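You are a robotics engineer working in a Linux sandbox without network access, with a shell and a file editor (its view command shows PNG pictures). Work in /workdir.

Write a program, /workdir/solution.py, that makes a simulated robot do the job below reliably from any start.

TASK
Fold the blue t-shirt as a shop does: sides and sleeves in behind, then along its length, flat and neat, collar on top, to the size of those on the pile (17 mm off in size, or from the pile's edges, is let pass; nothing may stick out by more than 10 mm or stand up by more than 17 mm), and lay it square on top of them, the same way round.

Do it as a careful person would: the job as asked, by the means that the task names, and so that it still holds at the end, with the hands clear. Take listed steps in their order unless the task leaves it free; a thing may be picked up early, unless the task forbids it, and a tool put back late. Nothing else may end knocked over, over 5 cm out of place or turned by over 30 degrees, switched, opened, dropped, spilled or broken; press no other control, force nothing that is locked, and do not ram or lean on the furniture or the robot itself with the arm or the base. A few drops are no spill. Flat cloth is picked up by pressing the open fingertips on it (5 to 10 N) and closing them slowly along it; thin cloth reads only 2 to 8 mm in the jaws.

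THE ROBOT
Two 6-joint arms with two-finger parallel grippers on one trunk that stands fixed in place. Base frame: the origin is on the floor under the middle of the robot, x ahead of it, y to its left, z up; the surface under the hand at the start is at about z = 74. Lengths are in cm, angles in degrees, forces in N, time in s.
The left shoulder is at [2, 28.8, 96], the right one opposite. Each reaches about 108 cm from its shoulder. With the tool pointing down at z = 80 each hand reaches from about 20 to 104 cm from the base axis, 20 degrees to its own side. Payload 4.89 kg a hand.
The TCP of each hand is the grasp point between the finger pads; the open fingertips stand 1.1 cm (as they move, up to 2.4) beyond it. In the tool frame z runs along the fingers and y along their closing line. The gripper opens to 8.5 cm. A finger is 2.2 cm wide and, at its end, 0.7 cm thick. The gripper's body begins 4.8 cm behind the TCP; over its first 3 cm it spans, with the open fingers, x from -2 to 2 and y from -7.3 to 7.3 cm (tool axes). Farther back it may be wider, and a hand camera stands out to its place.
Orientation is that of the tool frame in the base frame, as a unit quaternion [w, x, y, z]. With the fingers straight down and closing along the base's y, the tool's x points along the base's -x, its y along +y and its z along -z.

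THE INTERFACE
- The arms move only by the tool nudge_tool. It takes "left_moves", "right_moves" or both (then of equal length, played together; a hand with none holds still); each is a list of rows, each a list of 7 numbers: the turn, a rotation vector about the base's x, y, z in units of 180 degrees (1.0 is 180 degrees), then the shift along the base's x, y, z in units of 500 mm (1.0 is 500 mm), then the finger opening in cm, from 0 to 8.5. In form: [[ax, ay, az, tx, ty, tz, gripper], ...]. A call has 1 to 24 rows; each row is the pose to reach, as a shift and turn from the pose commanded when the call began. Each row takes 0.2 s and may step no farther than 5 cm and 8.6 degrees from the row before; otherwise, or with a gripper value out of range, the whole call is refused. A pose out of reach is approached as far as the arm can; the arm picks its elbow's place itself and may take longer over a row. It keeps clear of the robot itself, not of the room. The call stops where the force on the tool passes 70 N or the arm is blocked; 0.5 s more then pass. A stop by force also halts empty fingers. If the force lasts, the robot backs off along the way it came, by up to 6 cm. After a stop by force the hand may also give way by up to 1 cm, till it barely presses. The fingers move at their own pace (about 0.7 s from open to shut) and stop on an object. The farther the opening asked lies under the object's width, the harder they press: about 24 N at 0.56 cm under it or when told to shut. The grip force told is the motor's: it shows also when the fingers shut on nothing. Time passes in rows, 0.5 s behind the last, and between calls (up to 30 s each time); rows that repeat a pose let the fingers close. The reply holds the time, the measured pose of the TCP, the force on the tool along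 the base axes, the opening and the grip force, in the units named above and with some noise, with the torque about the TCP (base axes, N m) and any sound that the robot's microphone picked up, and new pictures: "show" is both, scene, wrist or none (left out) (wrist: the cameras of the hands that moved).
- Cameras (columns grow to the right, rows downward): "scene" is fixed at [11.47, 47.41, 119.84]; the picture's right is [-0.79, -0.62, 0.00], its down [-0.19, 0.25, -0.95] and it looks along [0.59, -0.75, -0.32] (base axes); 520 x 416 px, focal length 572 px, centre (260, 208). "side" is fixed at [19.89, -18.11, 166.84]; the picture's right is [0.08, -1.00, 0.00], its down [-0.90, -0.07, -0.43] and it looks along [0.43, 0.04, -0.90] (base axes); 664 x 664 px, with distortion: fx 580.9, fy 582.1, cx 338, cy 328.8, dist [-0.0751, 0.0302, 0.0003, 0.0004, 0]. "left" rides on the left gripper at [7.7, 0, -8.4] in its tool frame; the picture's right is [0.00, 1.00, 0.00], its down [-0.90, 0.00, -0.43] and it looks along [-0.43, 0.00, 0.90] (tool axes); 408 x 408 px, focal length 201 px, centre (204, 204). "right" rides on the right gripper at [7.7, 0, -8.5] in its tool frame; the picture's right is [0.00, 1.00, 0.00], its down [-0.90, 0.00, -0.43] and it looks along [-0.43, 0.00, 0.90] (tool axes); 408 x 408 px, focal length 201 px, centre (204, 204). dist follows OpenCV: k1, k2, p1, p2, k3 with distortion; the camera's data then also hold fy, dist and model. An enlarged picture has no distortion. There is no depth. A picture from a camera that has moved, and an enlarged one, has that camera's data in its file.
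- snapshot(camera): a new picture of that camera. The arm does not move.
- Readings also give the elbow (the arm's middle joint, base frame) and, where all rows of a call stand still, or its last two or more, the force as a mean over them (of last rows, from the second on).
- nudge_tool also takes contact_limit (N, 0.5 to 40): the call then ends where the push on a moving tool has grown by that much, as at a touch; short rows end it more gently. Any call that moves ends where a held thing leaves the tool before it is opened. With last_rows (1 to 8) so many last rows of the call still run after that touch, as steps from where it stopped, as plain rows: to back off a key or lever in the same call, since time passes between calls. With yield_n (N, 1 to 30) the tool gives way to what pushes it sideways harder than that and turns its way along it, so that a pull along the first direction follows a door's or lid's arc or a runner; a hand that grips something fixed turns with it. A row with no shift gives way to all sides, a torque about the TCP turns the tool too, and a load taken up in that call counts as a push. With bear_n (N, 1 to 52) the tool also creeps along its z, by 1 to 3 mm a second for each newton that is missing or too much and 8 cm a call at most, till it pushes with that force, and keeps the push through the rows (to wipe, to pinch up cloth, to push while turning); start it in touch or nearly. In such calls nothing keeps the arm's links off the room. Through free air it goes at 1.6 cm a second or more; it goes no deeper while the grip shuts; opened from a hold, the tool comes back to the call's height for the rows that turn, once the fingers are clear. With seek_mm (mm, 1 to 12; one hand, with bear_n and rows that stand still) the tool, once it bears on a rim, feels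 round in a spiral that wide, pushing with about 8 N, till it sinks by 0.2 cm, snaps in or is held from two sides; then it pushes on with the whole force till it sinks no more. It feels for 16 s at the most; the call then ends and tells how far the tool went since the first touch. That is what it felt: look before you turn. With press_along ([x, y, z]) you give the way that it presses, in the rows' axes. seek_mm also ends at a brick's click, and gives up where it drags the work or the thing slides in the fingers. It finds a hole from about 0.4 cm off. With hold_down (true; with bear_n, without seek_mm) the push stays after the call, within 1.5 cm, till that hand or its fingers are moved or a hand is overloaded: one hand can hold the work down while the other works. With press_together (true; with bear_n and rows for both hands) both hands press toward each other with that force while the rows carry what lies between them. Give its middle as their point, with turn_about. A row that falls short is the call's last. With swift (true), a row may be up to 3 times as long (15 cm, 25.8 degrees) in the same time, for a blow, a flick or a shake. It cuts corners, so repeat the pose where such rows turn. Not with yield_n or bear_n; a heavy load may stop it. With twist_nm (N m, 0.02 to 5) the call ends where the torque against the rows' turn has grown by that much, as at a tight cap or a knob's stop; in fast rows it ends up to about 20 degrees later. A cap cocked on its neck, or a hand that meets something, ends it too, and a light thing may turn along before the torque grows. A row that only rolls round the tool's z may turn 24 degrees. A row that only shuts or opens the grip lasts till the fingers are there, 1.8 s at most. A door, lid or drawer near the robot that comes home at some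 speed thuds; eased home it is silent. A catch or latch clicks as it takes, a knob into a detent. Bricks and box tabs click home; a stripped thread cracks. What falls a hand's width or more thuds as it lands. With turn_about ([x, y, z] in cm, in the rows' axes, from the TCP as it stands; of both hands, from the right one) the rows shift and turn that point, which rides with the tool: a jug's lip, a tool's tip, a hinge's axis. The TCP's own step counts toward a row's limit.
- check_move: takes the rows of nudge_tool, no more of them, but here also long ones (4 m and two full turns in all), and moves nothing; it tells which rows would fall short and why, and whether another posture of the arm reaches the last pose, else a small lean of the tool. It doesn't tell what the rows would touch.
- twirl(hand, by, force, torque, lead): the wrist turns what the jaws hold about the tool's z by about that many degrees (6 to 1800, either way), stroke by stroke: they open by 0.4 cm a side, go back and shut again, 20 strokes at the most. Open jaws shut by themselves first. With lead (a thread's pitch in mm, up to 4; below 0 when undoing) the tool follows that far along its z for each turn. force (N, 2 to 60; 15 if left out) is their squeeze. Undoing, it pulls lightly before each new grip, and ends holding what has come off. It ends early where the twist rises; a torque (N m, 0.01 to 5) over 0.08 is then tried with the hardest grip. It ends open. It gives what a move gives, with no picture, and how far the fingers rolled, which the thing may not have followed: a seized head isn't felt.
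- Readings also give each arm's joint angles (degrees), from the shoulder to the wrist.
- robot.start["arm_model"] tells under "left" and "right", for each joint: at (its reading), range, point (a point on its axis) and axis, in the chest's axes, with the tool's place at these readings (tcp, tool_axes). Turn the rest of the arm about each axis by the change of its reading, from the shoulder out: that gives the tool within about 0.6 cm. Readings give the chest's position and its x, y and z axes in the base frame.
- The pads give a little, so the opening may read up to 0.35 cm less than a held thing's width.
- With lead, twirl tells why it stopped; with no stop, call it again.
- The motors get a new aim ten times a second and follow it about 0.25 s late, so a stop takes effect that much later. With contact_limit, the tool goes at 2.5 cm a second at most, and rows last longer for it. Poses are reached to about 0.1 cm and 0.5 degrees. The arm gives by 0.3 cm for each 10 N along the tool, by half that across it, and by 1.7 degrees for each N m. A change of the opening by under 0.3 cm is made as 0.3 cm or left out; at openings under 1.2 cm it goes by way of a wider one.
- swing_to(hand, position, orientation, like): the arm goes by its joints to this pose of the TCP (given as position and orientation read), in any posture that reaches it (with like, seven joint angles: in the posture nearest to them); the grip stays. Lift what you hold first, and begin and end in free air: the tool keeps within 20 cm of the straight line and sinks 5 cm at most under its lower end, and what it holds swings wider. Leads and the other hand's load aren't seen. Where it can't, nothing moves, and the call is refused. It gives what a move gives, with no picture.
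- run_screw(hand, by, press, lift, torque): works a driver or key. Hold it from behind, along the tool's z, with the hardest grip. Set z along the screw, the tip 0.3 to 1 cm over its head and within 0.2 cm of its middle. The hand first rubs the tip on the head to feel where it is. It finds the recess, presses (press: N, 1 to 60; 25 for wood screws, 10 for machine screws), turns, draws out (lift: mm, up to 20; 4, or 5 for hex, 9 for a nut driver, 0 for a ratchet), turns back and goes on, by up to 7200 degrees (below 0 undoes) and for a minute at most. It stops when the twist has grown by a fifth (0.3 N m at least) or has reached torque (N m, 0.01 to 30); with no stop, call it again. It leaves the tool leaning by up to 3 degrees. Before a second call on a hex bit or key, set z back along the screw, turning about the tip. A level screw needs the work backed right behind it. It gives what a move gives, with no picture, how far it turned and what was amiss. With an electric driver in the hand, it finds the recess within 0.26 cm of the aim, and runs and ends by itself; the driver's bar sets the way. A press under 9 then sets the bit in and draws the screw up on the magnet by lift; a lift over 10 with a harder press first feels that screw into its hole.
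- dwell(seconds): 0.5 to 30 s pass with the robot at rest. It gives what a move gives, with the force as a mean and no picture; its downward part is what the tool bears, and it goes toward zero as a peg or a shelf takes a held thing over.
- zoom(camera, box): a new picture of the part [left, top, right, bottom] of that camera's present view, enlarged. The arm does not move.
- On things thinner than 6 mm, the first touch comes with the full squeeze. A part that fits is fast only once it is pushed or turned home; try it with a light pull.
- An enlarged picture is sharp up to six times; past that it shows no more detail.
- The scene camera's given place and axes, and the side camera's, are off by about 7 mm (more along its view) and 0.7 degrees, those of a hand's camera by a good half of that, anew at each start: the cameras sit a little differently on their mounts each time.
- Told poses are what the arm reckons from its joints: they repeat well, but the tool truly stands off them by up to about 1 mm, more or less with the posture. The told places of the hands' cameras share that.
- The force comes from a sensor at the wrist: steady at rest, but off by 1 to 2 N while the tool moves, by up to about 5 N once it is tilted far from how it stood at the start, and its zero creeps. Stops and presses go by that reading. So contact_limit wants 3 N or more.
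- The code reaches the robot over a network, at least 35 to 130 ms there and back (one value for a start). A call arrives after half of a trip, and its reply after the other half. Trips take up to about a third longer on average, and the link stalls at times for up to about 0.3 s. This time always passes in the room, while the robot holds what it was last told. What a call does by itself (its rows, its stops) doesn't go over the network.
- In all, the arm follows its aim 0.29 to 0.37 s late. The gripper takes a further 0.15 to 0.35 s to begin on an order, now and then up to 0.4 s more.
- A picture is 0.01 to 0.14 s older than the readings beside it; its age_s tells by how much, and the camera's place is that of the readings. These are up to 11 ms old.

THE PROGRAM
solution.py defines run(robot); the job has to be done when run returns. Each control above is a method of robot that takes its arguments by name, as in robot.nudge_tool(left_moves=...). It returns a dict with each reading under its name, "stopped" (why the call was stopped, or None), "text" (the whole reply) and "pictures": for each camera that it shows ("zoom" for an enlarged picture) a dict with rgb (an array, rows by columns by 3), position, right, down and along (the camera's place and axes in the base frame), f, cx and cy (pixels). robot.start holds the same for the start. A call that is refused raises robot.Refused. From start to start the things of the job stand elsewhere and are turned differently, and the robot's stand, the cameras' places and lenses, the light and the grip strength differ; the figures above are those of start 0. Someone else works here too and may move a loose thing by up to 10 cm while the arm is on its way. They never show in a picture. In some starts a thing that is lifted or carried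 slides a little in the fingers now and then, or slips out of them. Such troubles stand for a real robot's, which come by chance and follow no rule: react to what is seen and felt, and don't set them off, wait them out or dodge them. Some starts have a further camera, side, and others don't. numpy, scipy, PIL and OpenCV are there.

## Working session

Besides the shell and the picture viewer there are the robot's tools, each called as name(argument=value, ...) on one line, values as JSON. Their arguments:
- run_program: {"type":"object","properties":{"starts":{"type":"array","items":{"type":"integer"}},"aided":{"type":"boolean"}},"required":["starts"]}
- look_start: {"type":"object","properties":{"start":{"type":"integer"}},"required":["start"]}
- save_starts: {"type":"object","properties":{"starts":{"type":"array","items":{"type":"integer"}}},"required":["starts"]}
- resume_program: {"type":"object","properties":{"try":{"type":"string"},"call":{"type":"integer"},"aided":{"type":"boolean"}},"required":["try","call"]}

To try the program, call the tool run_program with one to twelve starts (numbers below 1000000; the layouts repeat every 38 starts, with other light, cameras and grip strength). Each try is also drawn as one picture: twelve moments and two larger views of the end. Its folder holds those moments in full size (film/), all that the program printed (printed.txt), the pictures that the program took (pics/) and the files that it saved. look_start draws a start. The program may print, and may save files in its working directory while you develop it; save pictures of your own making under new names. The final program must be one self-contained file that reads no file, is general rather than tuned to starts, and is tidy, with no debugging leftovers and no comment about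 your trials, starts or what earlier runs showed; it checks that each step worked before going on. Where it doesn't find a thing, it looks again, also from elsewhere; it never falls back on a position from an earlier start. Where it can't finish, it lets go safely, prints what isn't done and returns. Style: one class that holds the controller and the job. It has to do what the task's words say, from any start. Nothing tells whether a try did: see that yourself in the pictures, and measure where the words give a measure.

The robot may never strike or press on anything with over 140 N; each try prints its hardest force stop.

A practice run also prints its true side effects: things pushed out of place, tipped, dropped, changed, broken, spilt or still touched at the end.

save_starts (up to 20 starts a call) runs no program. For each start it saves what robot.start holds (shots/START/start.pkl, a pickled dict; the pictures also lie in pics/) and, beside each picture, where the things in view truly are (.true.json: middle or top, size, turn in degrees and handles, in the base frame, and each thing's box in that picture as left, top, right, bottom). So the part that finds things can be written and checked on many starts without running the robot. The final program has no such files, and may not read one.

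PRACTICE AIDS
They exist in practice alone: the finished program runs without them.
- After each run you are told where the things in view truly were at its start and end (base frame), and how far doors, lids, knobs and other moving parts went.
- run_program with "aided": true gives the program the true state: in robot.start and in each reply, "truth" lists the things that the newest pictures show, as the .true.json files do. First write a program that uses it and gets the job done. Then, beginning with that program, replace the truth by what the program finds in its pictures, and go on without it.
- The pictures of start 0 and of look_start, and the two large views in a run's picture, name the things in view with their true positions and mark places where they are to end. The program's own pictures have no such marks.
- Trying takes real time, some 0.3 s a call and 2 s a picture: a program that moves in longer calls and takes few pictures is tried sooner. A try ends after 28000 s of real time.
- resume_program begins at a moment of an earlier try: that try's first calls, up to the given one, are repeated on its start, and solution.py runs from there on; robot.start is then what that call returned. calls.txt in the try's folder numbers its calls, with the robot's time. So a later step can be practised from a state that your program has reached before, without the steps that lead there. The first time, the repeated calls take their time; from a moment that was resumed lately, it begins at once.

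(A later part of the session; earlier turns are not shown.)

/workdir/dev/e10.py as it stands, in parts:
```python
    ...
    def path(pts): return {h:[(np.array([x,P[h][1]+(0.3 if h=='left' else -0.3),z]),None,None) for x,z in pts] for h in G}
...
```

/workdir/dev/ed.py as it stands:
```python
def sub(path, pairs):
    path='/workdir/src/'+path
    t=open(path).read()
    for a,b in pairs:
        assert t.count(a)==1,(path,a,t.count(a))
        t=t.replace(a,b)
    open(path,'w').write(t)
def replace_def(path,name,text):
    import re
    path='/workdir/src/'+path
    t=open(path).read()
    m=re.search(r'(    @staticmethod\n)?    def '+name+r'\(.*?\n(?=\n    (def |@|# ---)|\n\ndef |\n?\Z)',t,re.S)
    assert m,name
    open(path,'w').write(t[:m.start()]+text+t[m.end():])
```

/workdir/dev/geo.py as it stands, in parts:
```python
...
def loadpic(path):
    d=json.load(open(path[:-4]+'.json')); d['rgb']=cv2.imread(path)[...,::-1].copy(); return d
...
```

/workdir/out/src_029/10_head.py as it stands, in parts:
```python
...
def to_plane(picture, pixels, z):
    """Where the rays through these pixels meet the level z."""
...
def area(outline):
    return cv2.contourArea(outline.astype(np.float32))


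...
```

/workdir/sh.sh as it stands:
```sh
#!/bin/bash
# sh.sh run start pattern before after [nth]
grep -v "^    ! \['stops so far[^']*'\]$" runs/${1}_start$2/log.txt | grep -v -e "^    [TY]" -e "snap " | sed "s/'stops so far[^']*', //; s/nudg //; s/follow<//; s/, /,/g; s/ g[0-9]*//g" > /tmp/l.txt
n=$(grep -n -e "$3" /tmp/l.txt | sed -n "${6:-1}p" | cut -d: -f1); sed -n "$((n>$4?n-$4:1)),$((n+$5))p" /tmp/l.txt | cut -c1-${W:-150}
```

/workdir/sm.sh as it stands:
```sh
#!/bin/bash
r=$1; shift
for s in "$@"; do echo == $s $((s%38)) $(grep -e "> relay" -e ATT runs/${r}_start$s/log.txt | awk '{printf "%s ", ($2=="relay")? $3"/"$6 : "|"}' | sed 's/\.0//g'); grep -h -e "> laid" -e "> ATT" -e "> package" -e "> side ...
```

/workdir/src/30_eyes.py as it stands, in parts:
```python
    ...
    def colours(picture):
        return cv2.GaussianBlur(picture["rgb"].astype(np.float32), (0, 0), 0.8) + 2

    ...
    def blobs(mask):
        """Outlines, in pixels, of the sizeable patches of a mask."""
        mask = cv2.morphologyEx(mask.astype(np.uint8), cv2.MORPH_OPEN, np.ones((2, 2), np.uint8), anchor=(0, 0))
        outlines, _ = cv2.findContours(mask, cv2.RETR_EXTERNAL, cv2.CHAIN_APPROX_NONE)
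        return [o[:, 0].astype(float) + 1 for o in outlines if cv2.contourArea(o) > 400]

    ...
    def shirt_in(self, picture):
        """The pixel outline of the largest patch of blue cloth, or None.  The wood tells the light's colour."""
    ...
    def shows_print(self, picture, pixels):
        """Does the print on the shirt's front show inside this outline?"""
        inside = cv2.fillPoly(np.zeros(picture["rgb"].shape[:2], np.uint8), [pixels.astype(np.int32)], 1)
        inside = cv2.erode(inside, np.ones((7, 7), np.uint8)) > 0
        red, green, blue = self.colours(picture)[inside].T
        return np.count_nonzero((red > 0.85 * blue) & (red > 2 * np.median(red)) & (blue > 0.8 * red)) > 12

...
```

```bash
cd /workdir && cat src/50_fold.py; cat dev/t34.py; cat dev/hooks.py; cat dev/x7.py; cat mk.sh
```

```text
    # --------------------------------------------------------------- folding

    def turn_over(self, grips, goals, yaws, rise, landing, lean, **pinch):
        """Pinch the cloth at two places and take it over in an arc to the goals."""
        if not self.pinch(grips, yaws, **pinch):
            return
        onward = unit(sum(goals[h] - grips[h] for h in HANDS))
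        arc = []
        for angle in np.linspace(0, np.pi, 13)[1:]:
            share = (1 - math.cos(angle)) / 2
            arc.append({h: dict(xy=grips[h] + share * (goals[h] - grips[h]),
                                lean=self.state[h][4:6] - lean * angle / np.pi * onward,
                                z=self.table + 0.2 + share * landing + 0.02 * np.linalg.norm(self.state[h][4:6])
                                + rise * np.linalg.norm(goals[h] - grips[h]) * math.sin(angle)) for h in HANDS})
        self.carry(arc)
        self.let_go(4 * onward, rise=0.8)

    def edges(self, side, at):
        """How far the outline lies from the middle line at this side (the sign of v), at these values of u."""
        u, v = (self.local(self.outline) * (1, side)).T
        return np.array([v[np.argmin(1000 * np.maximum(abs(u - level), 0.6) - v)] for level in at])

    def fold_side(self, side):
        """Take the sleeve and the corner of the hem at this side over onto the back; tell whether they lie well."""
        def widths():
            return self.edges(1, body) + self.edges(-1, body)

        body, open_sides = (4, 11, 18), (1, -1) if side == 1 else (-1,)
        flat, wanted = widths(), self.pile[3] / 2 - np.array(FOLD_MARGINS)
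        for depth in (1.2, 1.7, 2.2):
            self.frame = self.fit(body_pattern(open_sides), self.outline, *self.frame)[:2]
            u, v = (self.local(self.outline) * (1, side)).T
            cuff = u[(u > ARMPIT - 4) & (v > v[u > ARMPIT - 4].max() - 1)].mean()
            corner = u[v > HALF_WIDTH - 4].min() + 2
            lines = wanted + (side == -1) * np.clip(0.6 * (wanted - self.edges(1, (cuff, corner + 2))), -0.6, 0.6)
            grips, goals, hands = {}, {}, HANDS[::-side]
            if math.dist(self.placed(corner, side * HALF_WIDTH), self.shoulder[hands[1]][:2]) > EASY_REACH + 7:
                hands = hands[::-1]
            for hand, at, line in zip(hands, (cuff, corner), lines):
                edge = np.percentile(v[(abs(u - at) < 1) & (v > 5)], 80)
                inside = edge - depth
                place = self.placed(at, side * inside)
                inside -= max(0, 4 + depth_inside(box_outline(self.pile), place), 4.5 + place[1] - self.left_end)
                grips[hand] = self.placed(at, side * inside)
                goals[hand] = self.placed(at, side * (2 * line - inside + 2.25))
            self.turn_over(grips, goals, self.yaws_for(grips, self.frame[1] + 90), 0.4, 1.9 - 0.3 * side, 35)
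            self.see_shirt()
            if np.abs(widths() - flat).max() > 2:
                break
        line = np.interp(body, (corner, cuff), wanted[::-1])
        width = line + (HALF_WIDTH if side == 1 else line)
        return np.abs(widths() - width).max() < 2.4 and self.edges(side, (26, 31, 36)).max() < wanted[0] + 3

    def see_box(self, toward, level, height):
        """The folded shirt's rectangle: middle, bearing, length and width."""
        self.see_shirt(height, level)
        return self.rectangle(self.outline, toward)

    def end_grips(self, box, margin, depth):
        """Two places inside the end of the folded shirt that is opposite its collar: this far from sides and end."""
        middle, way, length, _ = box
        u, v = ((self.outline - middle) @ axes(way).T).T
        sides = np.percentile(v[u < 6 - length / 2], [0, 100])
        places = []
        for side in sides.mean() + np.array([-1, 1]) * max(6.2, np.ptp(sides) / 2 - margin):
            end = np.median(np.sort(u[abs(v - side) < 1])[:10])
            places.append(middle + (end + depth, side) @ axes(way))
        return dict(zip(HANDS, sorted(places, key=lambda place: -place[1])))

    @staticmethod
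    def side_by_side(way):
        """Yaws that close the fingers along this bearing, with both cameras on the outside."""
        return {h: wrap(2 * way) / 2 - 90 * OUTWARD[h] for h in HANDS}

    def fold_length(self):
        """Take the hem over to just short of the shoulders; tell whether the shirt then has the pile's size."""
        box = self.rectangle(self.outline, 180)
        for depth in (1.3, 1.8, 2.3):
            grips = self.end_grips(box, 2.0, depth)
            inward = heading(box[1])
            crease = box[0] + (box[2] / 2 - self.pile[2] - 0.3) * inward
            goals = {h: grips[h] + (2 * (crease - grips[h]) @ inward - 1.75) * inward for h in HANDS}
            self.turn_over(grips, goals, self.side_by_side(box[1]), 0.37, 2.3, 30, thickness=0.6)
            box = self.see_box(180, 0.8, 36)
            if box[2] < LENGTH - 4:
                break
        return abs(box[2] + 1 - self.pile[2]) < 1.8 and abs(box[3] + 0.8 - self.pile[3]) < 2

    # --------------------------------------------------------------- piling

    def pile_steps(self, pile, length, span):
        """The steps by which a folded shirt that hangs from its crease is laid on the pile.

        Close to the robot the fingers point back, so that the wrists stay out where there is room for both.
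        """
        middle, way, _, _ = pile
        end, hanging, yaws = 2.15 - length / 2, length - 1.5, self.side_by_side(way)
        path = [(hanging + 2, hanging + 3, 20)] * 4 + [
            (hanging + 2, hanging + 1, 20), (hanging - 1, hanging - 2.5, 20), (13, 11.5, 20), (6, 4.3, 5), (0, 1.2, 5)]
        steps = []
        for ahead, height, lean in path:
            centre = middle + self.aim + (end + ahead) * heading(way)
            room = self.pair(centre, way + 90, span)["right"][0] - self.shoulder["right"][0] - ROOM
            lean = np.clip(2 * room, -28, lean)
            places = self.pair(centre + 0.025 * max(0, -lean) * heading(way), way + 90, span)
            z = self.pile_top + height + 0.03 * max(0, -lean)
            steps.append({h: dict(xy=places[h], z=z, yaw=yaws[h], lean=lean * heading(way)) for h in HANDS})
        return steps

    def place_in_reach(self):
        """The nearest place for the pile, clear of the shirt, at which the left hand too reaches all of the lay."""
        middle, way, length, width = self.pile
        for shift in sorted(itertools.product(range(0, -25, -1), range(31)), key=np.linalg.norm):
            pile = middle + shift @ axes(way), way, length, width
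            states = [self.changed(self.state["left"], **step["left"]) for step in self.pile_steps(pile, length - 1, 14)]
            excess = max(self.reach("left", self.changed(state, lean=self.outstretched("left", state)))
                         for state in states[3::5]) - ARM_LENGTH
            if not any(shift) and excess < 0.7:
                return middle
            if excess < -1 and pile[0][0] > self.front + 10 and distance.cdist(box_outline(pile), self.outline).min() > 2:
                return pile[0]
        raise RuntimeError("the pile cannot be brought within reach of both hands")

    def slide_pile(self, goal, loaded):
        """Push the pile to this place, along its own axes, with the open fingers; tell whether it got there.

        If the shirt lies on it, the fingers slant in under the shirt's edge.
        """
        for _ in range(5):
            middle, way, *size = self.pile
            off = (goal - middle) @ axes(way).T
            if np.abs(off).max() < 1.5:
                return True
            axis = int(off[1] > 1.5 or abs(off[0]) < 1.5)
            onward = np.sign(off[axis]) * axes(way)[axis]
            touch = middle - (size[axis] / 2 + 0.5) * onward
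            yaw = wrap(bearing(onward) + 180 * (abs(bearing(onward)) > 135))
            above = dict(xy=touch - 4 * onward, z=self.table + 11, yaw=yaw, lean=35 * loaded * onward, opening=OPEN)
            if self.travel({"right": above, "left": self.park("left", goal)}):
                push = [dict(z=self.table - 0.6 + 0.8 * loaded), dict(xy=touch + abs(off[axis]) * onward)]
                self.glide([{"right": step | dict(lean=above["lean"])} for step in push], 1.5)
                self.pile = middle + (self.state["right"][:2] - touch) @ onward * onward, way, *size
                self.glide([{"right": dict(by=(*-3 * onward, 0.5))}, {"right": dict(z=self.table + 11)}], 3)
            if loaded:
                self.shirt = self.pile[0]
                self.pile = *self.see_on_pile()[:2], *size
            else:
                self.see_pile()
        return False

    def lay_on_pile(self):
        """Hang the folded shirt from its crease and lay it on the pile, collar up; tell whether it got there."""
        for depth in (1.5, 1.9, 2.3):
            box = self.see_box(180, 1.3, 28)
            grips = self.end_grips(box, 1.9, depth)
            if self.pinch(grips, self.side_by_side(box[1]), 3.8, 1.2):
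                break
        else:
            return False
        lift = [{h: dict(xy=grips[h] + shift * heading(box[1]), z=self.table + height) for h in HANDS}
                for shift, height in ((0.5, 7.5), (4.5, 16.5), (6.5, 24.5), (8, 29))]
        lay = self.pile_steps(self.pile, box[2], np.linalg.norm(grips["left"] - grips["right"]) + 0.5)
        if self.carry(lift + lay[:4], 3.5):
            self.carry(lay[4:], 3)
        if self.state["right"][2] > self.pile_top + 5 or depth_inside(box_outline(self.pile), self.state["right"]) < -4:
            self.put_down()
            return False
        self.move([both(opening=3)])
        self.glide([both(by=(0, 0, 5)), both(by=(*6 * heading(self.pile[1]), 6))], 3)
        self.shirt = self.pile[0]
        return True

    def see_on_pile(self):
        """The rectangle of the shirt on the pile."""
        return self.see_box(self.pile[1], self.pile_top - self.table + 0.9, 33)

    def pat(self, box):
        """Press the laid shirt flat with the right hand's fingertips, from its middle outward."""
        middle, way, length, width = box
        yaw = way - math.copysign(90, way)
        steps = []
        for spot in ((0.1, 0), (0.3, 0), (-0.12, 0), (-0.38, 0), (-0.36, 0.33), (0, 0.33), (0.27, 0.33),
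                     (0.27, -0.33), (0, -0.33), (-0.36, -0.33)):
            place = middle + np.multiply(spot, (length, width)) @ axes(way)
            steps += [{"right": dict(xy=place, z=self.pile_top + height, yaw=yaw, lean=0, opening=3)}
                      for height in (5.1, 1.8, 0.7, 0.7, 0.7, 5.1, 5.1)]
        self.glide(steps)

    def misfit(self):
        """By how much the shirt is farther off the pile's edges or size than is let pass.

        Both its farthest points and the main run of its edges are judged.
        """
        middle, way, *size = self.pile
        local = (self.outline - middle) @ axes(way).T
        farthest, main = (np.percentile([-local, local], share, axis=1) - np.array(size) / 2 for share in (100, 88))
        return max(farthest.max() - 1.3, farthest.sum(axis=0).max() - 1.5,
                   -main.min() - 1.7, -main.sum(axis=0).min() - 1.7)

    def settle(self, allowance):
        """Pat the laid shirt flat; tell whether it lies front up and square on the pile."""
        box = self.see_on_pile()
        if self.face_up and self.misfit() < allowance + 0.7:
            self.pat(box)
            self.aim -= 0.5 * (self.see_on_pile()[0] - self.pile[0])
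        return self.face_up and self.misfit() < allowance

    # ------------------------------------------------------------------- job

    def attempt(self, allowance):
        """Spread, fold and pile the shirt; gives what is not done, or None."""
        if not self.spread():
            return "the shirt could not be spread flat"
        if not (self.fold_side(1) and self.fold_side(-1)):
            return "the sides and sleeves are not folded in neatly"
        if not self.fold_length():
            return "the shirt is not folded to the pile's size"
        self.see_pile()
        home = self.pile[0]
        laid = self.slide_pile(self.place_in_reach(), loaded=False) and self.lay_on_pile()
        square = laid and self.settle(allowance)
        if not self.slide_pile(home, loaded=laid):
            raise RuntimeError("the pile is not back in its place")
        return None if square else "the shirt does not lie square on the pile"

    def work(self):
        try:
            self.survey()
            for allowance in (0, 0.1, 0.2, 0.3, 0.3):
                undone = self.attempt(allowance)
                if undone is None:
                    break
        except (RuntimeError, self.robot.Refused) as trouble:
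            undone = str(trouble)
            self.put_down()
        print(f"Not done: {undone}." if undone else "The shirt lies folded on the pile.")


def run(robot):
    ShirtFolder(robot).work()
import sys,re,glob,os,collections,pickle; sys.path[:0]=['/workdir','/workdir/dev']; os.chdir('/tmp')
import numpy as np, cv2
from geo import *
from multiprocessing import Pool
def load(d):
    S={}; exec(''.join(open(f).read() for f in sorted(glob.glob(d+'/*.py'))),S); f=S['ShirtFolder'].__new__(S['ShirtFolder']); f.table=74.; return S,f
(A,f),(B,g)=load('/workdir/src'),load('/workdir/out/src_029')
def one(p):
    P=loadpic(p); a,b=f.shirt_in(P),g.shirt_in(P)
    fa,fb=[o is not None and f.in_full_view(o) for o in (a,b)]
    if not(fa or fb): return (p,-1. if (a is None)==(b is None) else -2.,0,0) 
    if fa!=fb: return (p,99.,fa,fb)
    oa,ob=[A['to_plane'](P,o,74.5) for o in (a,b)]
    d=A['distance'].cdist(oa,ob)
    return (p,max(d.min(0).max(),d.min(1).max()),(A['area'](oa)-A['area'](ob))/cv2.arcLength(ob.astype(np.float32),True),f.shows_print(P,a)!=g.shows_print(P,b))
ps=sorted(glob.glob('/workdir/runs/02[3-9]_*/pics/*right.png')+glob.glob('/workdir/shots/*/pics/*right.png')+glob.glob('/workdir/shots/*/pics/*left.png'))
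with Pool(4) as pool: R=pool.map(one,ps,50)
print(len(R),collections.Counter(min(round(r[1]),5) for r in R), 'mean edge shift',np.median([r[2] for r in R if 0<=r[1]<99]), 'print diff',[r[0][-36:] for r in R if r[1]<99 and r[3]])
R.sort(key=lambda r:-r[1] if r[1]!=-2 else -50); ims=[]
for p,d,_,_ in R[:int(sys.argv[1])]:
    P=loadpic(p); im=P['rgb'].copy()
    for h,c in((g,(255,0,0)),(f,(0,255,0))):
        o=h.shirt_in(P)
        if o is not None: cv2.polylines(im,[o.astype(np.int32)],True,c,1)
    im=cv2.resize(im[:330],(272,220),interpolation=cv2.INTER_AREA); cv2.putText(im,p[14:].replace('_start',':').replace('/pics/',':')[:14]+' %.1f'%d,(3,215),0,0.5,(255,0,0),1); ims.append(im)
C=6; rows=[ims[i:i+C] for i in range(0,len(ims),C)]
save('/workdir/out/a.png',np.vstack([np.hstack(r+[np.zeros_like(ims[0])]*(C-len(r))) for r in rows]))


import time
LOG = open("log.txt", "w")
def say(*a): print(*a, file=LOG, flush=True)
def true_shirt(rep):
    L = [t for t in rep.get("truth") or [] if t["name"] == "blue t-shirt"]
    return L[0] if L else None
class Spy:
    def __init__(s, robot):
        s.r = robot; s.start = robot.start; s.Refused = robot.Refused; s.n = 0
    def __getattr__(s, name):
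        import sys
        def call(**kw):
            rep = s.last = getattr(s.r, name)(**kw); s.n += 1
            f = sys._getframe(1); names = []
            while f and f.f_code.co_name != "run":
                if f.f_code.co_name not in ("send", "move"): names.append(f.f_code.co_name)
                f = f.f_back
            line = f"[{s.n}] {name[:4]} {'<'.join(names[:2])} t={rep.get('time', 0):.0f}"
            for h in HANDS:
                if h + "_moves" in kw and name == "nudge_tool":
                    line += f" |{h[0]} {np.round(rep[h + '_position'], 1).tolist()} F{np.linalg.norm(rep[h + '_contact_force']):.0f} w{rep[h + '_grip_width']} g{rep[h + '_grasp_force']:.0f}"
            say(line)
            x = [l for l in rep["text"].split("\n") if l and not l.startswith(("left_", "right_", "chest", "time", "left joints", "right joints"))]
            if x and name == "nudge_tool": say("    !", x)
            t = true_shirt(rep)
            if t and name != "nudge_tool": say("    T", t["own_corners"], t["neck"], t["top_z"], t["lies_open"], t["corners"])
            return rep
        return call
def rnd(x):
    if isinstance(x,(str,bool,np.bool_)) or x is None: return x
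    if isinstance(x,dict): return {k:rnd(v) for k,v in x.items()}
    try: return np.round(np.asarray(x,float),2).tolist()
    except Exception: return [rnd(v) for v in x]
def note(*a): say('  >',*[rnd(x) for x in a])
def guarded(fn):
    def run(robot):
        import traceback
        try: fn(robot)
        except Exception as e:
            say(traceback.format_exc()); print('EXC',repr(e)[:150])
    return run


class Dev(ShirtFolder):
    done=0
    def shortfall(s,o):
        r=super().shortfall(o); note('open',r,*s.frame,area(o)); return r
    def relay(s,g,l,t):
        r=super().relay(g,l,t); note('relay',l,t,math.dist(*g),r); return r
    def fold_side(s,side):
        r=super().fold_side(side); at=(4,12,20,28,36); note('side',r,s.edges(side,at),s.edges(1,at)+s.edges(-1,at)); return r
    def fold_length(s):
        r=super().fold_length(); note('package',r,*s.rectangle(s.outline,180)); return r
    def survey(f):
        super().survey(); L=f.L
        note('pile',f.pile[0]-L['pile'],f.pile[1]-L['yaw']-90,*f.pile[2:],f.pile_top,f.camera_error,f.right_wall-L['off'][1]+75)
    def see_on_pile(f):
        box=super().see_on_pile(); local=(f.outline-f.pile[0])@axes(f.pile[1]).T
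        note('laid',f.misfit(),'u',-local[:,0].min()-f.pile[2]/2,local[:,0].max()-f.pile[2]/2,'v',-local[:,1].min()-f.pile[3]/2,local[:,1].max()-f.pile[3]/2,box[1]-f.pile[1],f.face_up,(np.percentile([-local,local],88,axis=1)-np.array(f.pile[2:])/2).T.ravel())
        say('    Y',[(t['centre'],t['yaw']) for t in f.robot.last.get('truth') or [] if 'folded' in t['name']]); return box
    def slide_pile(f,goal,loaded):
        r=super().slide_pile(goal,loaded)
        if f.robot.last.get('pictures') and np.linalg.norm(goal-f.L['pile'])>2 or loaded: note('slide',r,goal,*f.pile[:2])
        return r
    def attempt(f,allowance):
        f.done+=1
        if f.done>2: return 'given up'
        r=super().attempt(allowance); note('ATTEMPT',f.done,r,f.reading['time'])
        return r or ('again' if f.done==1 and f.n in AGAIN else None)
AGAIN=()
@guarded
def run(robot):
    f=Dev(Spy(robot)); s,f.L=layout(robot); f.n=s; note('layout',s); f.work()
#!/bin/bash
cd /workdir; cat src/*.py dev/hooks.py dev/layouts.py dev/$1.py > solution.py; python -c "import solution" && rm -f log.txt
```

```bash
cd /workdir && cat > dev/t35.py <<'EOF'
import sys,re,glob,os,collections,pickle; sys.path[:0]=['/workdir','/workdir/dev']; os.chdir('/tmp')
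import numpy as np, cv2
from geo import *
from multiprocessing import Pool
def load(d):
    S={}; exec(''.join(open(f).read() for f in sorted(glob.glob(d+'/*.py'))),S); f=S['ShirtFolder'].__new__(S['ShirtFolder']); f.table=74.; return S,f
(A,f),(B,g)=load('/workdir/src'),load('/workdir/out/src_029')
def one(p):
    P=loadpic(p); red, green, blue = np.moveaxis(f.colours(P), -1, 0)
    wood = (red > 1.45 * blue) & (red > 30)
    to_red, to_green = (np.median((blue / other)[wood]) for other in (red, green)) if wood.any() else (0.55, 0.66)
    found = f.blobs((blue > 2.1 * to_red * red + 2) & (blue > 1.56 * to_green * green))
    found = [o for o in found if 200 < A['area'](A['to_plane'](P, o, 74.)) < 2500]
    old=g.shirt_in(P); R=[]
    for o in found:
        m=cv2.fillPoly(np.zeros(red.shape,np.uint8),[o.astype(np.int32)],1)>0
        is_=old is not None and (cv2.fillPoly(np.zeros(red.shape,np.uint8),[old.astype(np.int32)],1)[m]>0).mean()>0.3
        R.append((p,is_,np.median((blue/red)[m])/to_red,np.median((blue/green)[m])/to_green,to_red,to_green,wood.sum(),m.sum(),*o.mean(0)))
    return R
ps=sorted(glob.glob('/workdir/runs/02[3-9]_*/pics/*right.png')+glob.glob('/workdir/shots/*/pics/*right.png')+glob.glob('/workdir/shots/*/pics/*left.png'))
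with Pool(4) as pool: R=sum(pool.map(one,ps,50),[])
for k in (True,False):
    X=np.array([r[2:] for r in R if r[1]==k]); print(k,len(X)); print(np.round(np.percentile(X,[0,1,5,50,95,99,100],axis=0),2))
for r in sorted([r for r in R if not r[1]],key=lambda r:-r[2])[:15]: print(r[0][9:],np.round(r[2:],2))
for r in sorted([r for r in R if r[1]],key=lambda r:r[2])[:8]: print('S',r[0][9:],np.round(r[2:],2))
EOF
python dev/t35.py
```

```text
True 1705
[[2.7500000e+00 1.6900000e+00 4.4000000e-01 5.8000000e-01 4.1590000e+04
  1.9150000e+03 3.7660000e+01 3.7190000e+01]
 [3.1400000e+00 1.8800000e+00 4.6000000e-01 6.0000000e-01 6.0458200e+04
  3.2611200e+03 9.2990000e+01 6.8140000e+01]
 [3.4400000e+00 1.9900000e+00 4.8000000e-01 6.1000000e-01 6.9523200e+04
  3.9104000e+03 1.4169000e+02 8.4970000e+01]
 [3.7600000e+00 2.1000000e+00 5.2000000e-01 6.5000000e-01 9.3230000e+04
  1.1659000e+04 2.0443000e+02 1.3485000e+02]
 [3.9700000e+00 2.1400000e+00 5.8000000e-01 6.9000000e-01 1.2885580e+05
  2.3933400e+04 3.5085000e+02 2.3015000e+02]
 [4.0600000e+00 2.1600000e+00 6.2000000e-01 7.1000000e-01 1.3926208e+05
  2.5385720e+04 3.7161000e+02 2.8817000e+02]
 [4.1100000e+00 2.1800000e+00 6.6000000e-01 7.5000000e-01 1.4859100e+05
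  2.6585000e+04 3.7922000e+02 3.2264000e+02]]
False 252
[[2.1200000e+00 1.6000000e+00 4.7000000e-01 6.0000000e-01 6.0450000e+04
  4.2900000e+02 1.1676000e+02 4.3660000e+01]
 [2.1200000e+00 1.6100000e+00 4.7000000e-01 6.1000000e-01 6.1441000e+04
  4.4657000e+02 1.9774000e+02 1.6304000e+02]
 [2.1300000e+00 1.6100000e+00 4.8000000e-01 6.1000000e-01 7.2512000e+04
  4.6310000e+02 2.6107000e+02 2.4860000e+02]
 [2.1700000e+00 1.6300000e+00 4.9000000e-01 6.2000000e-01 9.7779000e+04
  1.9520000e+03 2.9926000e+02 3.3762000e+02]
 [2.7400000e+00 1.7000000e+00 5.4000000e-01 6.6000000e-01 1.1979765e+05
  5.9271000e+03 3.9355000e+02 3.9479000e+02]
 [3.7300000e+00 2.0900000e+00 5.5000000e-01 6.7000000e-01 1.2447091e+05
  7.8696100e+03 3.9374000e+02 3.9506000e+02]
 [3.9400000e+00 2.1400000e+00 5.6000000e-01 6.8000000e-01 1.3666400e+05
  8.5350000e+03 3.9387000e+02 3.9664000e+02]]
runs/023_start64/pics/011_right.png [3.9400e+00 2.1400e+00 5.2000e-01 6.4000e-01 9.9144e+04 5.8830e+03
 3.8138e+02 1.6229e+02]
runs/024_start102/pics/011_right.png [3.80000e+00 2.12000e+00 5.10000e-01 6.40000e-01 1.11777e+05 5.98800e+03
 3.80060e+02 1.64360e+02]
runs/025_start144/pics/020_right.png [3.7400e+00 2.0900e+00 5.3000e-01 6.5000e-01 9.6453e+04 5.3950e+03
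 3.7890e+02 1.6376e+02]
runs/028_start232/pics/000_right.png [3.73000e+00 2.08000e+00 5.20000e-01 6.60000e-01 1.06103e+05 6.56800e+03
 3.74650e+02 1.22690e+02]
runs/027_start196/pics/019_right.png [3.65000e+00 2.08000e+00 5.20000e-01 6.30000e-01 1.08002e+05 4.29800e+03
 3.81950e+02 1.97010e+02]
runs/029_start295/pics/025_right.png [3.62000e+00 2.07000e+00 5.00000e-01 6.30000e-01 1.33493e+05 4.15300e+03
 3.78150e+02 2.04070e+02]
runs/026_start171/pics/018_right.png [3.53000e+00 2.06000e+00 4.90000e-01 6.20000e-01 1.27306e+05 3.67000e+03
 3.84890e+02 2.14510e+02]
runs/027_start209/pics/018_right.png [3.53000e+00 2.04000e+00 4.80000e-01 6.10000e-01 1.36664e+05 3.69100e+03
 3.85480e+02 2.15770e+02]
runs/027_start211/pics/023_right.png [3.45000e+00 2.07000e+00 4.90000e-01 6.20000e-01 1.04184e+05 2.08400e+03
 1.47600e+02 2.88310e+02]
runs/027_start204/pics/023_right.png [3.35000e+00 2.02000e+00 4.90000e-01 6.20000e-01 1.16346e+05 1.84300e+03
 1.39760e+02 3.02510e+02]
runs/027_start199/pics/000_right.png [3.3500e+00 2.0000e+00 5.5000e-01 6.7000e-01 7.2304e+04 3.0580e+03
 2.8951e+02 2.5622e+02]
shots/37/pics/000_right.png [3.33000e+00 2.01000e+00 4.90000e-01 6.30000e-01 1.05479e+05 3.47100e+03
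 3.05520e+02 2.44120e+02]
runs/028_start243/pics/023_right.png [2.7900e+00 1.7100e+00 5.6000e-01 6.8000e-01 7.6609e+04 1.4200e+03
 3.6393e+02 2.4441e+02]
runs/028_start244/pics/006_right.png [2.7000e+00 1.6500e+00 5.5000e-01 6.5000e-01 7.1267e+04 5.0550e+03
 3.4990e+02 4.3660e+01]
runs/027_start205/pics/023_right.png [2.66000e+00 1.69000e+00 4.80000e-01 6.20000e-01 1.13131e+05 1.33100e+03
 3.64760e+02 2.49470e+02]
S runs/026_start179/pics/147_right.png [2.75000e+00 1.69000e+00 6.00000e-01 7.50000e-01 1.33937e+05 8.03400e+03
 2.06130e+02 1.37750e+02]
S runs/026_start179/pics/153_right.png [2.77000e+00 1.69000e+00 6.00000e-01 7.40000e-01 1.35018e+05 8.27600e+03
 2.06070e+02 1.33280e+02]
S runs/026_start179/pics/160_right.png [2.77000e+00 1.70000e+00 6.00000e-01 7.40000e-01 1.35361e+05 8.21300e+03
 2.05730e+02 1.35500e+02]
S runs/027_start192/pics/144_right.png [2.84000e+00 1.72000e+00 6.20000e-01 7.30000e-01 1.38331e+05 7.88600e+03
 2.03150e+02 1.38490e+02]
S runs/027_start192/pics/142_right.png [2.87000e+00 1.73000e+00 6.10000e-01 7.20000e-01 1.37666e+05 1.16050e+04
 2.06070e+02 1.37820e+02]
S runs/027_start192/pics/134_right.png [2.87000e+00 1.73000e+00 6.10000e-01 7.20000e-01 1.38996e+05 1.11430e+04
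 2.07390e+02 1.38790e+02]
S runs/027_start192/pics/260_right.png [2.88000e+00 1.74000e+00 6.10000e-01 7.20000e-01 1.38548e+05 1.14390e+04
 2.02720e+02 1.32140e+02]
S runs/027_start192/pics/267_right.png [2.8900e+00 1.7400e+00 6.1000e-01 7.2000e-01 1.3783e+05 1.1696e+04
 2.0285e+02 1.3488e+02]
```

```bash
cd /workdir && cat dev/t33.py dev/t32.py; grep -n -A8 "def shirt_in" out/src_029/30_eyes.py; ./sm.sh 029 290 297 291 | cut -c1-260
```

```text
import sys,re,glob,os,collections; sys.path[:0]=['/workdir','/workdir/dev']; os.chdir('/tmp')
import numpy as np, cv2
from geo import *
src=''.join(open(f).read() for f in sorted(glob.glob('/workdir/src/*.py'))); S={}; exec(src,S)
f=S['ShirtFolder'].__new__(S['ShirtFolder']); f.table=74.
rows=[]
for d in sorted(glob.glob('/workdir/runs/02[3-9]_*')):
    st=[]
    for p in sorted(glob.glob(d+'/pics/*right.png'))[1::3]+sorted(glob.glob(d+'/pics/*right.png'))[-1:]:
        P=loadpic(p); o=f.shirt_in(P)
        if o is None or not f.in_full_view(o): continue
        r,g,b=np.moveaxis(f.colours(P),-1,0); m=((b>1.0*r)&(b>.9*g)).astype(np.uint8)
        n,lab=cv2.connectedComponents(m); core=cv2.fillPoly(np.zeros_like(m),[o.astype(np.int32)],1)>0
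        reg=lab==np.bincount(lab[core&(m>0)]).argmax()
        if reg.sum()>1.5*core.sum(): continue
        reg=cv2.erode(reg.astype(np.uint8),np.ones((9,9),np.uint8))>0
        if f.shows_print(P,o): reg&=cv2.dilate((r>1.8*np.median(r[reg])).astype(np.uint8),np.ones((9,9),np.uint8))==0
        w=(r>1.3*b)
        st.append([*np.percentile(((b-3)/r)[reg],[.5,50]),*np.percentile((b/g)[reg],[.5,50]),np.median((b/r)[w]),np.median((b/g)[w])])
    if st: st=np.array(st); rows.append((d[-12:],st[:,0].min(),np.median(st[:,1]),st[:,2].min(),np.median(st[:,3]),*np.median(st[:,4:],0)))
rows.sort(key=lambda r:r[3])
print('run  B/R min med | B/G min med | wood B/R B/G')
for r in rows[:12]+rows[-4:]: print(r[0],np.round(r[1:],2))
print(len(rows), min(r[1] for r in rows))
import sys,re,glob,os; sys.path[:0]=['/workdir','/workdir/dev']; os.chdir('/tmp')
import numpy as np, cv2
from geo import *
src=''.join(open(f).read() for f in sorted(glob.glob('/workdir/src/*.py'))); S={}; exec(src,S)
f=S['ShirtFolder'].__new__(S['ShirtFolder']); f.table=74.
ims=[]
for a in sys.argv[1:]:
    r,s,n=a.split(':'); p=sorted(q for q in glob.glob(f'/workdir/runs/{r}_start{s}/pics/*right.png') if int(os.path.basename(q)[:3])>=int(n))[0]
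    P=loadpic(p); im=P['rgb'].copy(); o=f.shirt_in(P)
    if o is not None:
        cv2.polylines(im,[o.astype(np.int32)],True,(255,0,0),1); cv2.putText(im,str(f.shows_print(P,o)),(3,20),0,0.6,(255,0,0),1)
    cv2.putText(im,a,(3,325),0,0.6,(255,0,0),1); ims.append(im[:330])
C=4; rows=[ims[i:i+C] for i in range(0,len(ims),C)]
save('/workdir/out/a.png',np.vstack([np.hstack(r+[np.zeros_like(ims[0])]*(C-len(r))) for r in rows]))
20:    def shirt_in(self, picture):
21-        """The pixel outline of the largest patch of blue cloth, or None."""
22-        red, green, blue = np.moveaxis(self.colours(picture), -1, 0)
23-        found = self.blobs((blue > 1.2 * red + 3) & (blue > 1.15 * green))
24-        found = [o for o in found if 200 < area(to_plane(picture, o, self.table)) < 2500]
25-        return max(found, key=area, default=None)
26-
27-    def shows_print(self, picture, pixels):
28-        """Does the print on the shirt's front show inside this outline?"""
== 290 24 38/90 42/0 40/0 40/90 42/0 42/90 40/0 42/0 | 38/90 38/90 38/90 38/90 38/90 38/90 42/0 42/90 40/90 40/90 42/90 |
package True 49.92 9.25 180.6 21.68 17.76
laid 4.44 u -1.35 -3.05 v -0.3 -0.81 0.35 False -1.78 -4.36 -0.94 -1.27
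ATTEMPT 1.0 the shirt does not lie square on the pile 367.9
ATTEMPT 2.0 the shirt could not be spread flat 729.1
== 297 31 38/90 38/90 42/0 40/0 42/0 | 38/90 42/0 40/0 42/0 |
package True 53.39 0.19 180.98 22.03 16.54
laid 3.83 u -0.12 -1.39 v -1.19 -0.34 1.49 True -0.53 -5.0 -1.5 -0.95
ATTEMPT 1.0 the shirt does not lie square on the pile 302.1
package True 53.63 0.95 181.14 21.92 17.92
laid 3.34 u -0.26 -0.85 v 0.57 -0.68 -2.18 True -0.58 -4.46 -0.24 -1.02
ATTEMPT 2.0 the shirt does not lie square on the pile 549.1
== 291 25 38/90 42/0 40/0 42/0 | 38/90 38/90 40/90 42/0 40/0 42/0 |
package True 42.72 7.23 182.7 21.71 18.05
laid 0.9 u -0.42 -0.86 v -0.38 0.02 3.39 True -0.81 -1.79 -1.22 -0.82
ATTEMPT 1.0 the shirt does not lie square on the pile 258.9
package True 41.9 8.06 181.29 22.35 17.84
laid -0.24 u -0.1 0.15 v -0.53 -0.36 0.11 True -0.31 -0.7 -0.87 -0.59
```

```bash
cd /workdir && ./sh.sh 029 297 laid 4 1 | cut -c1-120; ./sh.sh 029 290 laid 4 1| cut -c1-120; ls runs/029_start297/pics | tail -3; python dev/t32.py 026:179:147 027:192:144 029:297:150 029:290:175 028:243:23 028:244:6 027:205:23 029:291:130
```

```text
[111]lide t=294 |l [54.8,-33.3,82.2] F3 w0.6 |r [56.7,-46.2,82.1] F2 w0.64
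[112] lay_on_pile t=296 |l [54.7,-33.4,81.9] F0 w3.0 |r [56.6,-46.3,82.0] F1 w3.04
[113]lide t=298 |l [60.6,-32.4,93.1] F1 w3.0 |r [62.6,-45.3,93.1] F1 w3.04
[114] travel t=302 |l [50.0,5.0,108.5] F1 w3.0 |r [66.3,-38.5,109.4] F1 w8.52
  > laid 3.83 u -0.12 -1.39 v -1.19 -0.34 1.49 True [-0.53,-5.0,-1.5,-0.95]
  > slide True [64.78,-38.47] [64.78,-38.47] 8.39
[144]lide t=360 |l [56.8,-20.9,81.9] F3 w0.64 |r [50.4,-32.9,81.9] F2 w0.64
[145] lay_on_pile t=362 |l [56.8,-20.9,81.7] F1 w3.04 |r [50.5,-32.9,81.8] F1 w3.04
[146]lide t=364 |l [62.2,-23.6,92.8] F2 w3.04 |r [55.7,-35.8,92.8] F1 w3.04
[147] travel t=368 |l [50.0,5.0,108.5] F1 w3.04 |r [63.0,-31.0,109.4] F0 w8.53
  > laid 4.44 u -1.35 -3.05 v -0.3 -0.81 0.35 False [-1.78,-4.36,-0.94,-1.27]
  > slide True [61.42,-31.06] [61.42,-31.06] -28.11
241_right.png
252_right.json
252_right.png
```

View /workdir/out/a.png

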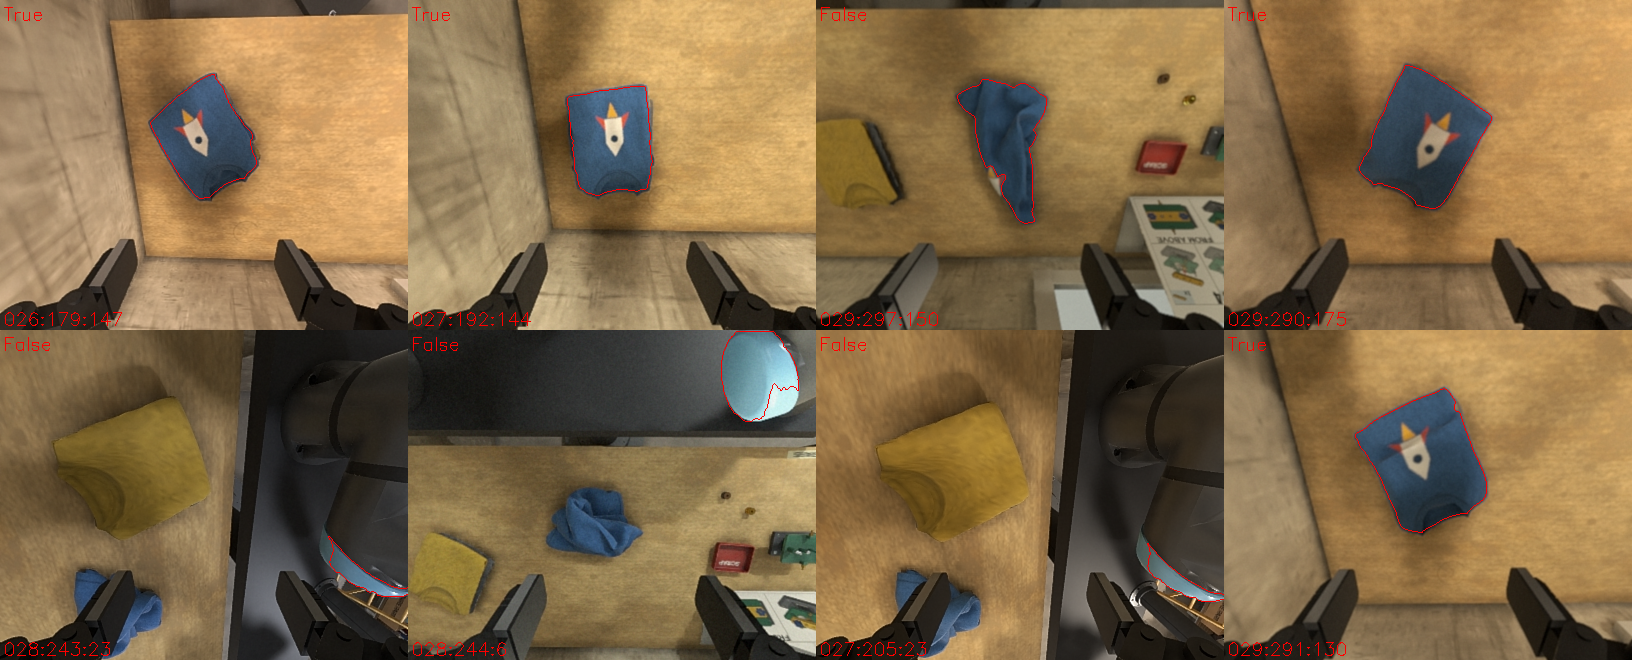

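```bash
cd /workdir && cat > /tmp/e.py <<'EOF'
import sys; sys.path.insert(0,'/workdir/dev')
from ed import *
replace_def('30_eyes.py','shirt_in','''    @staticmethod
    def filled(picture, pixels):
        return cv2.fillPoly(np.zeros(picture["rgb"].shape[:2], np.uint8), [pixels.astype(np.int32)], 1)

    def shirt_in(self, picture):
        """The pixel outline of the largest patch of blue cloth, its shaded parts included, or None."""
        red, green, blue = np.moveaxis(self.colours(picture), -1, 0)
        vivid = (blue > 1.3 * red + 3) & (blue > 1.2 * green)
        if not vivid.any():
            return None
        to_red, to_green = (np.median((blue / other)[vivid]) for other in (red, green))
        found = self.blobs((blue > 0.57 * to_red * red + 2) & (blue > 0.76 * to_green * green))
        return max((o for o in found if 200 < area(to_plane(picture, o, self.table)) < 2500
                    and vivid[self.filled(picture, o) > 0].mean() > 0.25), key=area, default=None)
''')
sub('30_eyes.py',[('''        inside = cv2.fillPoly(np.zeros(picture["rgb"].shape[:2], np.uint8), [pixels.astype(np.int32)], 1)
        inside = cv2.erode(inside, np.ones((7, 7), np.uint8)) > 0
''','''        inside = cv2.erode(self.filled(picture, pixels), np.ones((7, 7), np.uint8)) > 0
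''')])
EOF
python /tmp/e.py; sed -n 15,45p src/30_eyes.py; python dev/t34.py 24
```

```text
    def in_full_view(pixels):
        """Is this outline clear of the picture's border and of the open fingers?"""
        across, down = np.abs(pixels[:, 0] - 204), pixels[:, 1]
        return across.max() < 200 and down.min() > 3 and down.max() < 320 and not np.any((across > 62) & (down > 224))

    @staticmethod
    def filled(picture, pixels):
        return cv2.fillPoly(np.zeros(picture["rgb"].shape[:2], np.uint8), [pixels.astype(np.int32)], 1)

    def shirt_in(self, picture):
        """The pixel outline of the largest patch of blue cloth, its shaded parts included, or None."""
        red, green, blue = np.moveaxis(self.colours(picture), -1, 0)
        vivid = (blue > 1.3 * red + 3) & (blue > 1.2 * green)
        if not vivid.any():
            return None
        to_red, to_green = (np.median((blue / other)[vivid]) for other in (red, green))
        found = self.blobs((blue > 0.57 * to_red * red + 2) & (blue > 0.76 * to_green * green))
        return max((o for o in found if 200 < area(to_plane(picture, o, self.table)) < 2500
                    and vivid[self.filled(picture, o) > 0].mean() > 0.25), key=area, default=None)

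    def shows_print(self, picture, pixels):
        """Does the print on the shirt's front show inside this outline?"""
        inside = cv2.erode(self.filled(picture, pixels), np.ones((7, 7), np.uint8)) > 0
        red, green, blue = self.colours(picture)[inside].T
        return np.count_nonzero((red > 0.85 * blue) & (red > 2 * np.median(red)) & (blue > 0.8 * red)) > 12

    def sample(self, picture, places, z):
        """The colours at these places on the level z, NaN where the picture doesn't show them."""
        at = to_pixels(picture, np.concatenate([places, np.full((*places.shape[:2], 1), z)], -1)).astype(np.float32)
        seen = cv2.remap(self.colours(picture), at[..., 0], at[..., 1], cv2.INTER_LINEAR)
        across, down = np.abs(at[..., 0] - 204), at[..., 1]
1987 Counter({0: 1120, -1: 559, 1: 189, 2: 46, 5: 26, 4: 23, 3: 13, -2: 11}) mean edge shift 0.07039794937216531 print diff ['/runs/024_start89/pics/157_right.png', 'runs/029_start290/pics/183_right.png', 'runs/029_start290/pics/196_right.png', 'runs/029_start291/pics/151_right.png']
```

View /workdir/out/a.png

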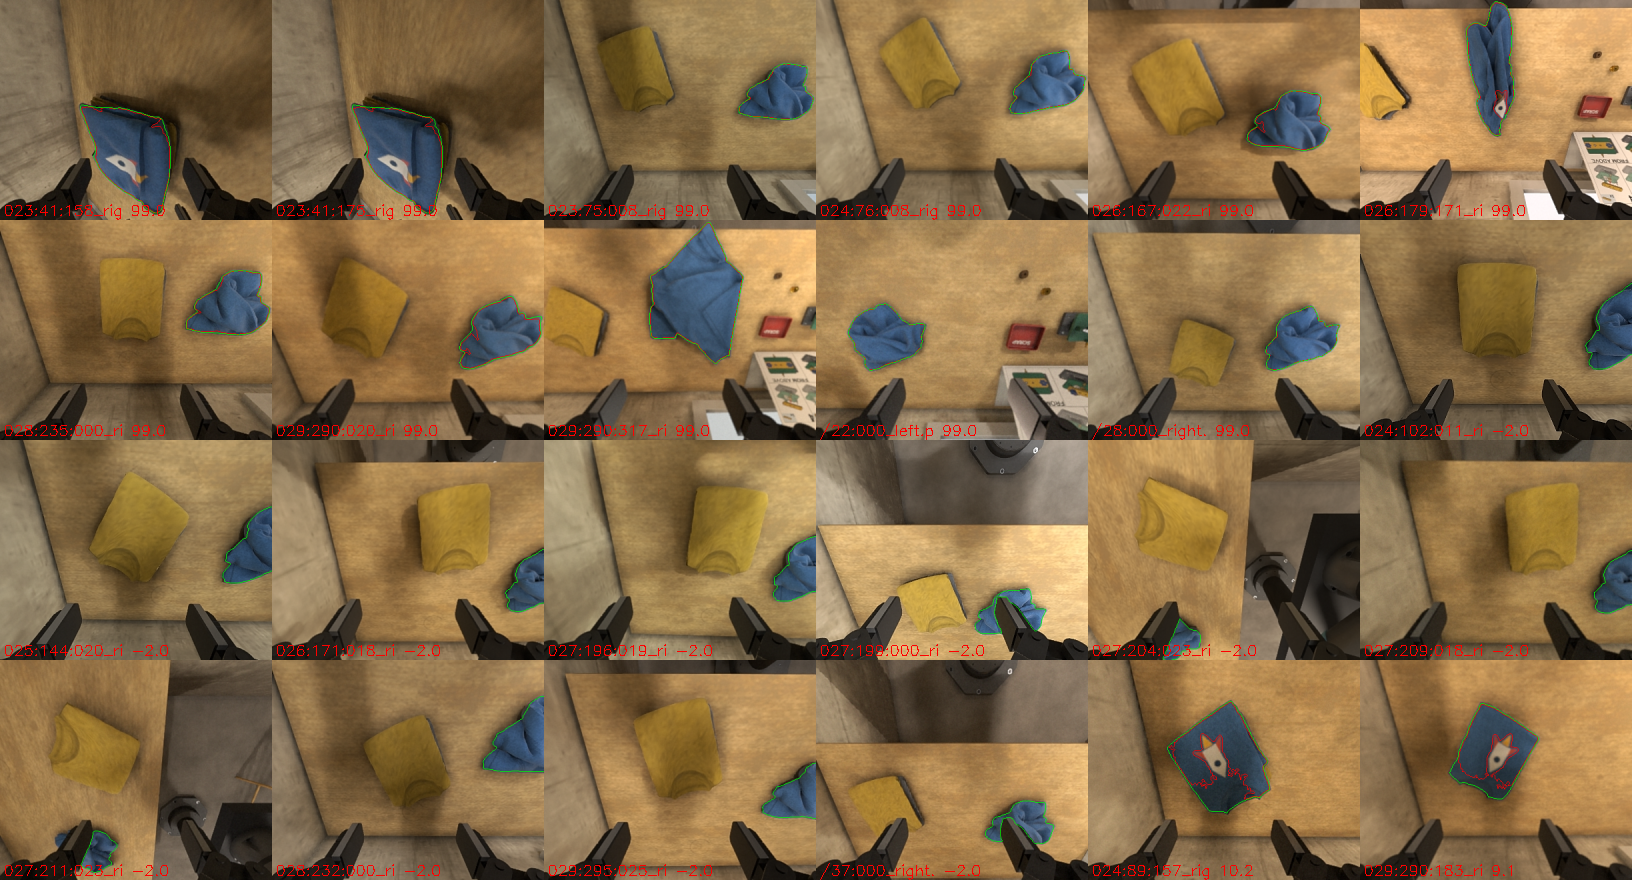

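```bash
cd /workdir && sed -i 's/for p,d,_,_ in R\[:int(sys.argv\[1\])\]:/for p,d,_,_ in R[slice(*map(int,sys.argv[1:]))]:/' dev/t34.py && python dev/t34.py 24 120 4
```

```text
1987 Counter({0: 1120, -1: 559, 1: 189, 2: 46, 5: 26, 4: 23, 3: 13, -2: 11}) mean edge shift 0.07039794937216531 print diff ['/runs/024_start89/pics/157_right.png', 'runs/029_start290/pics/183_right.png', 'runs/029_start290/pics/196_right.png', 'runs/029_start291/pics/151_right.png']
```

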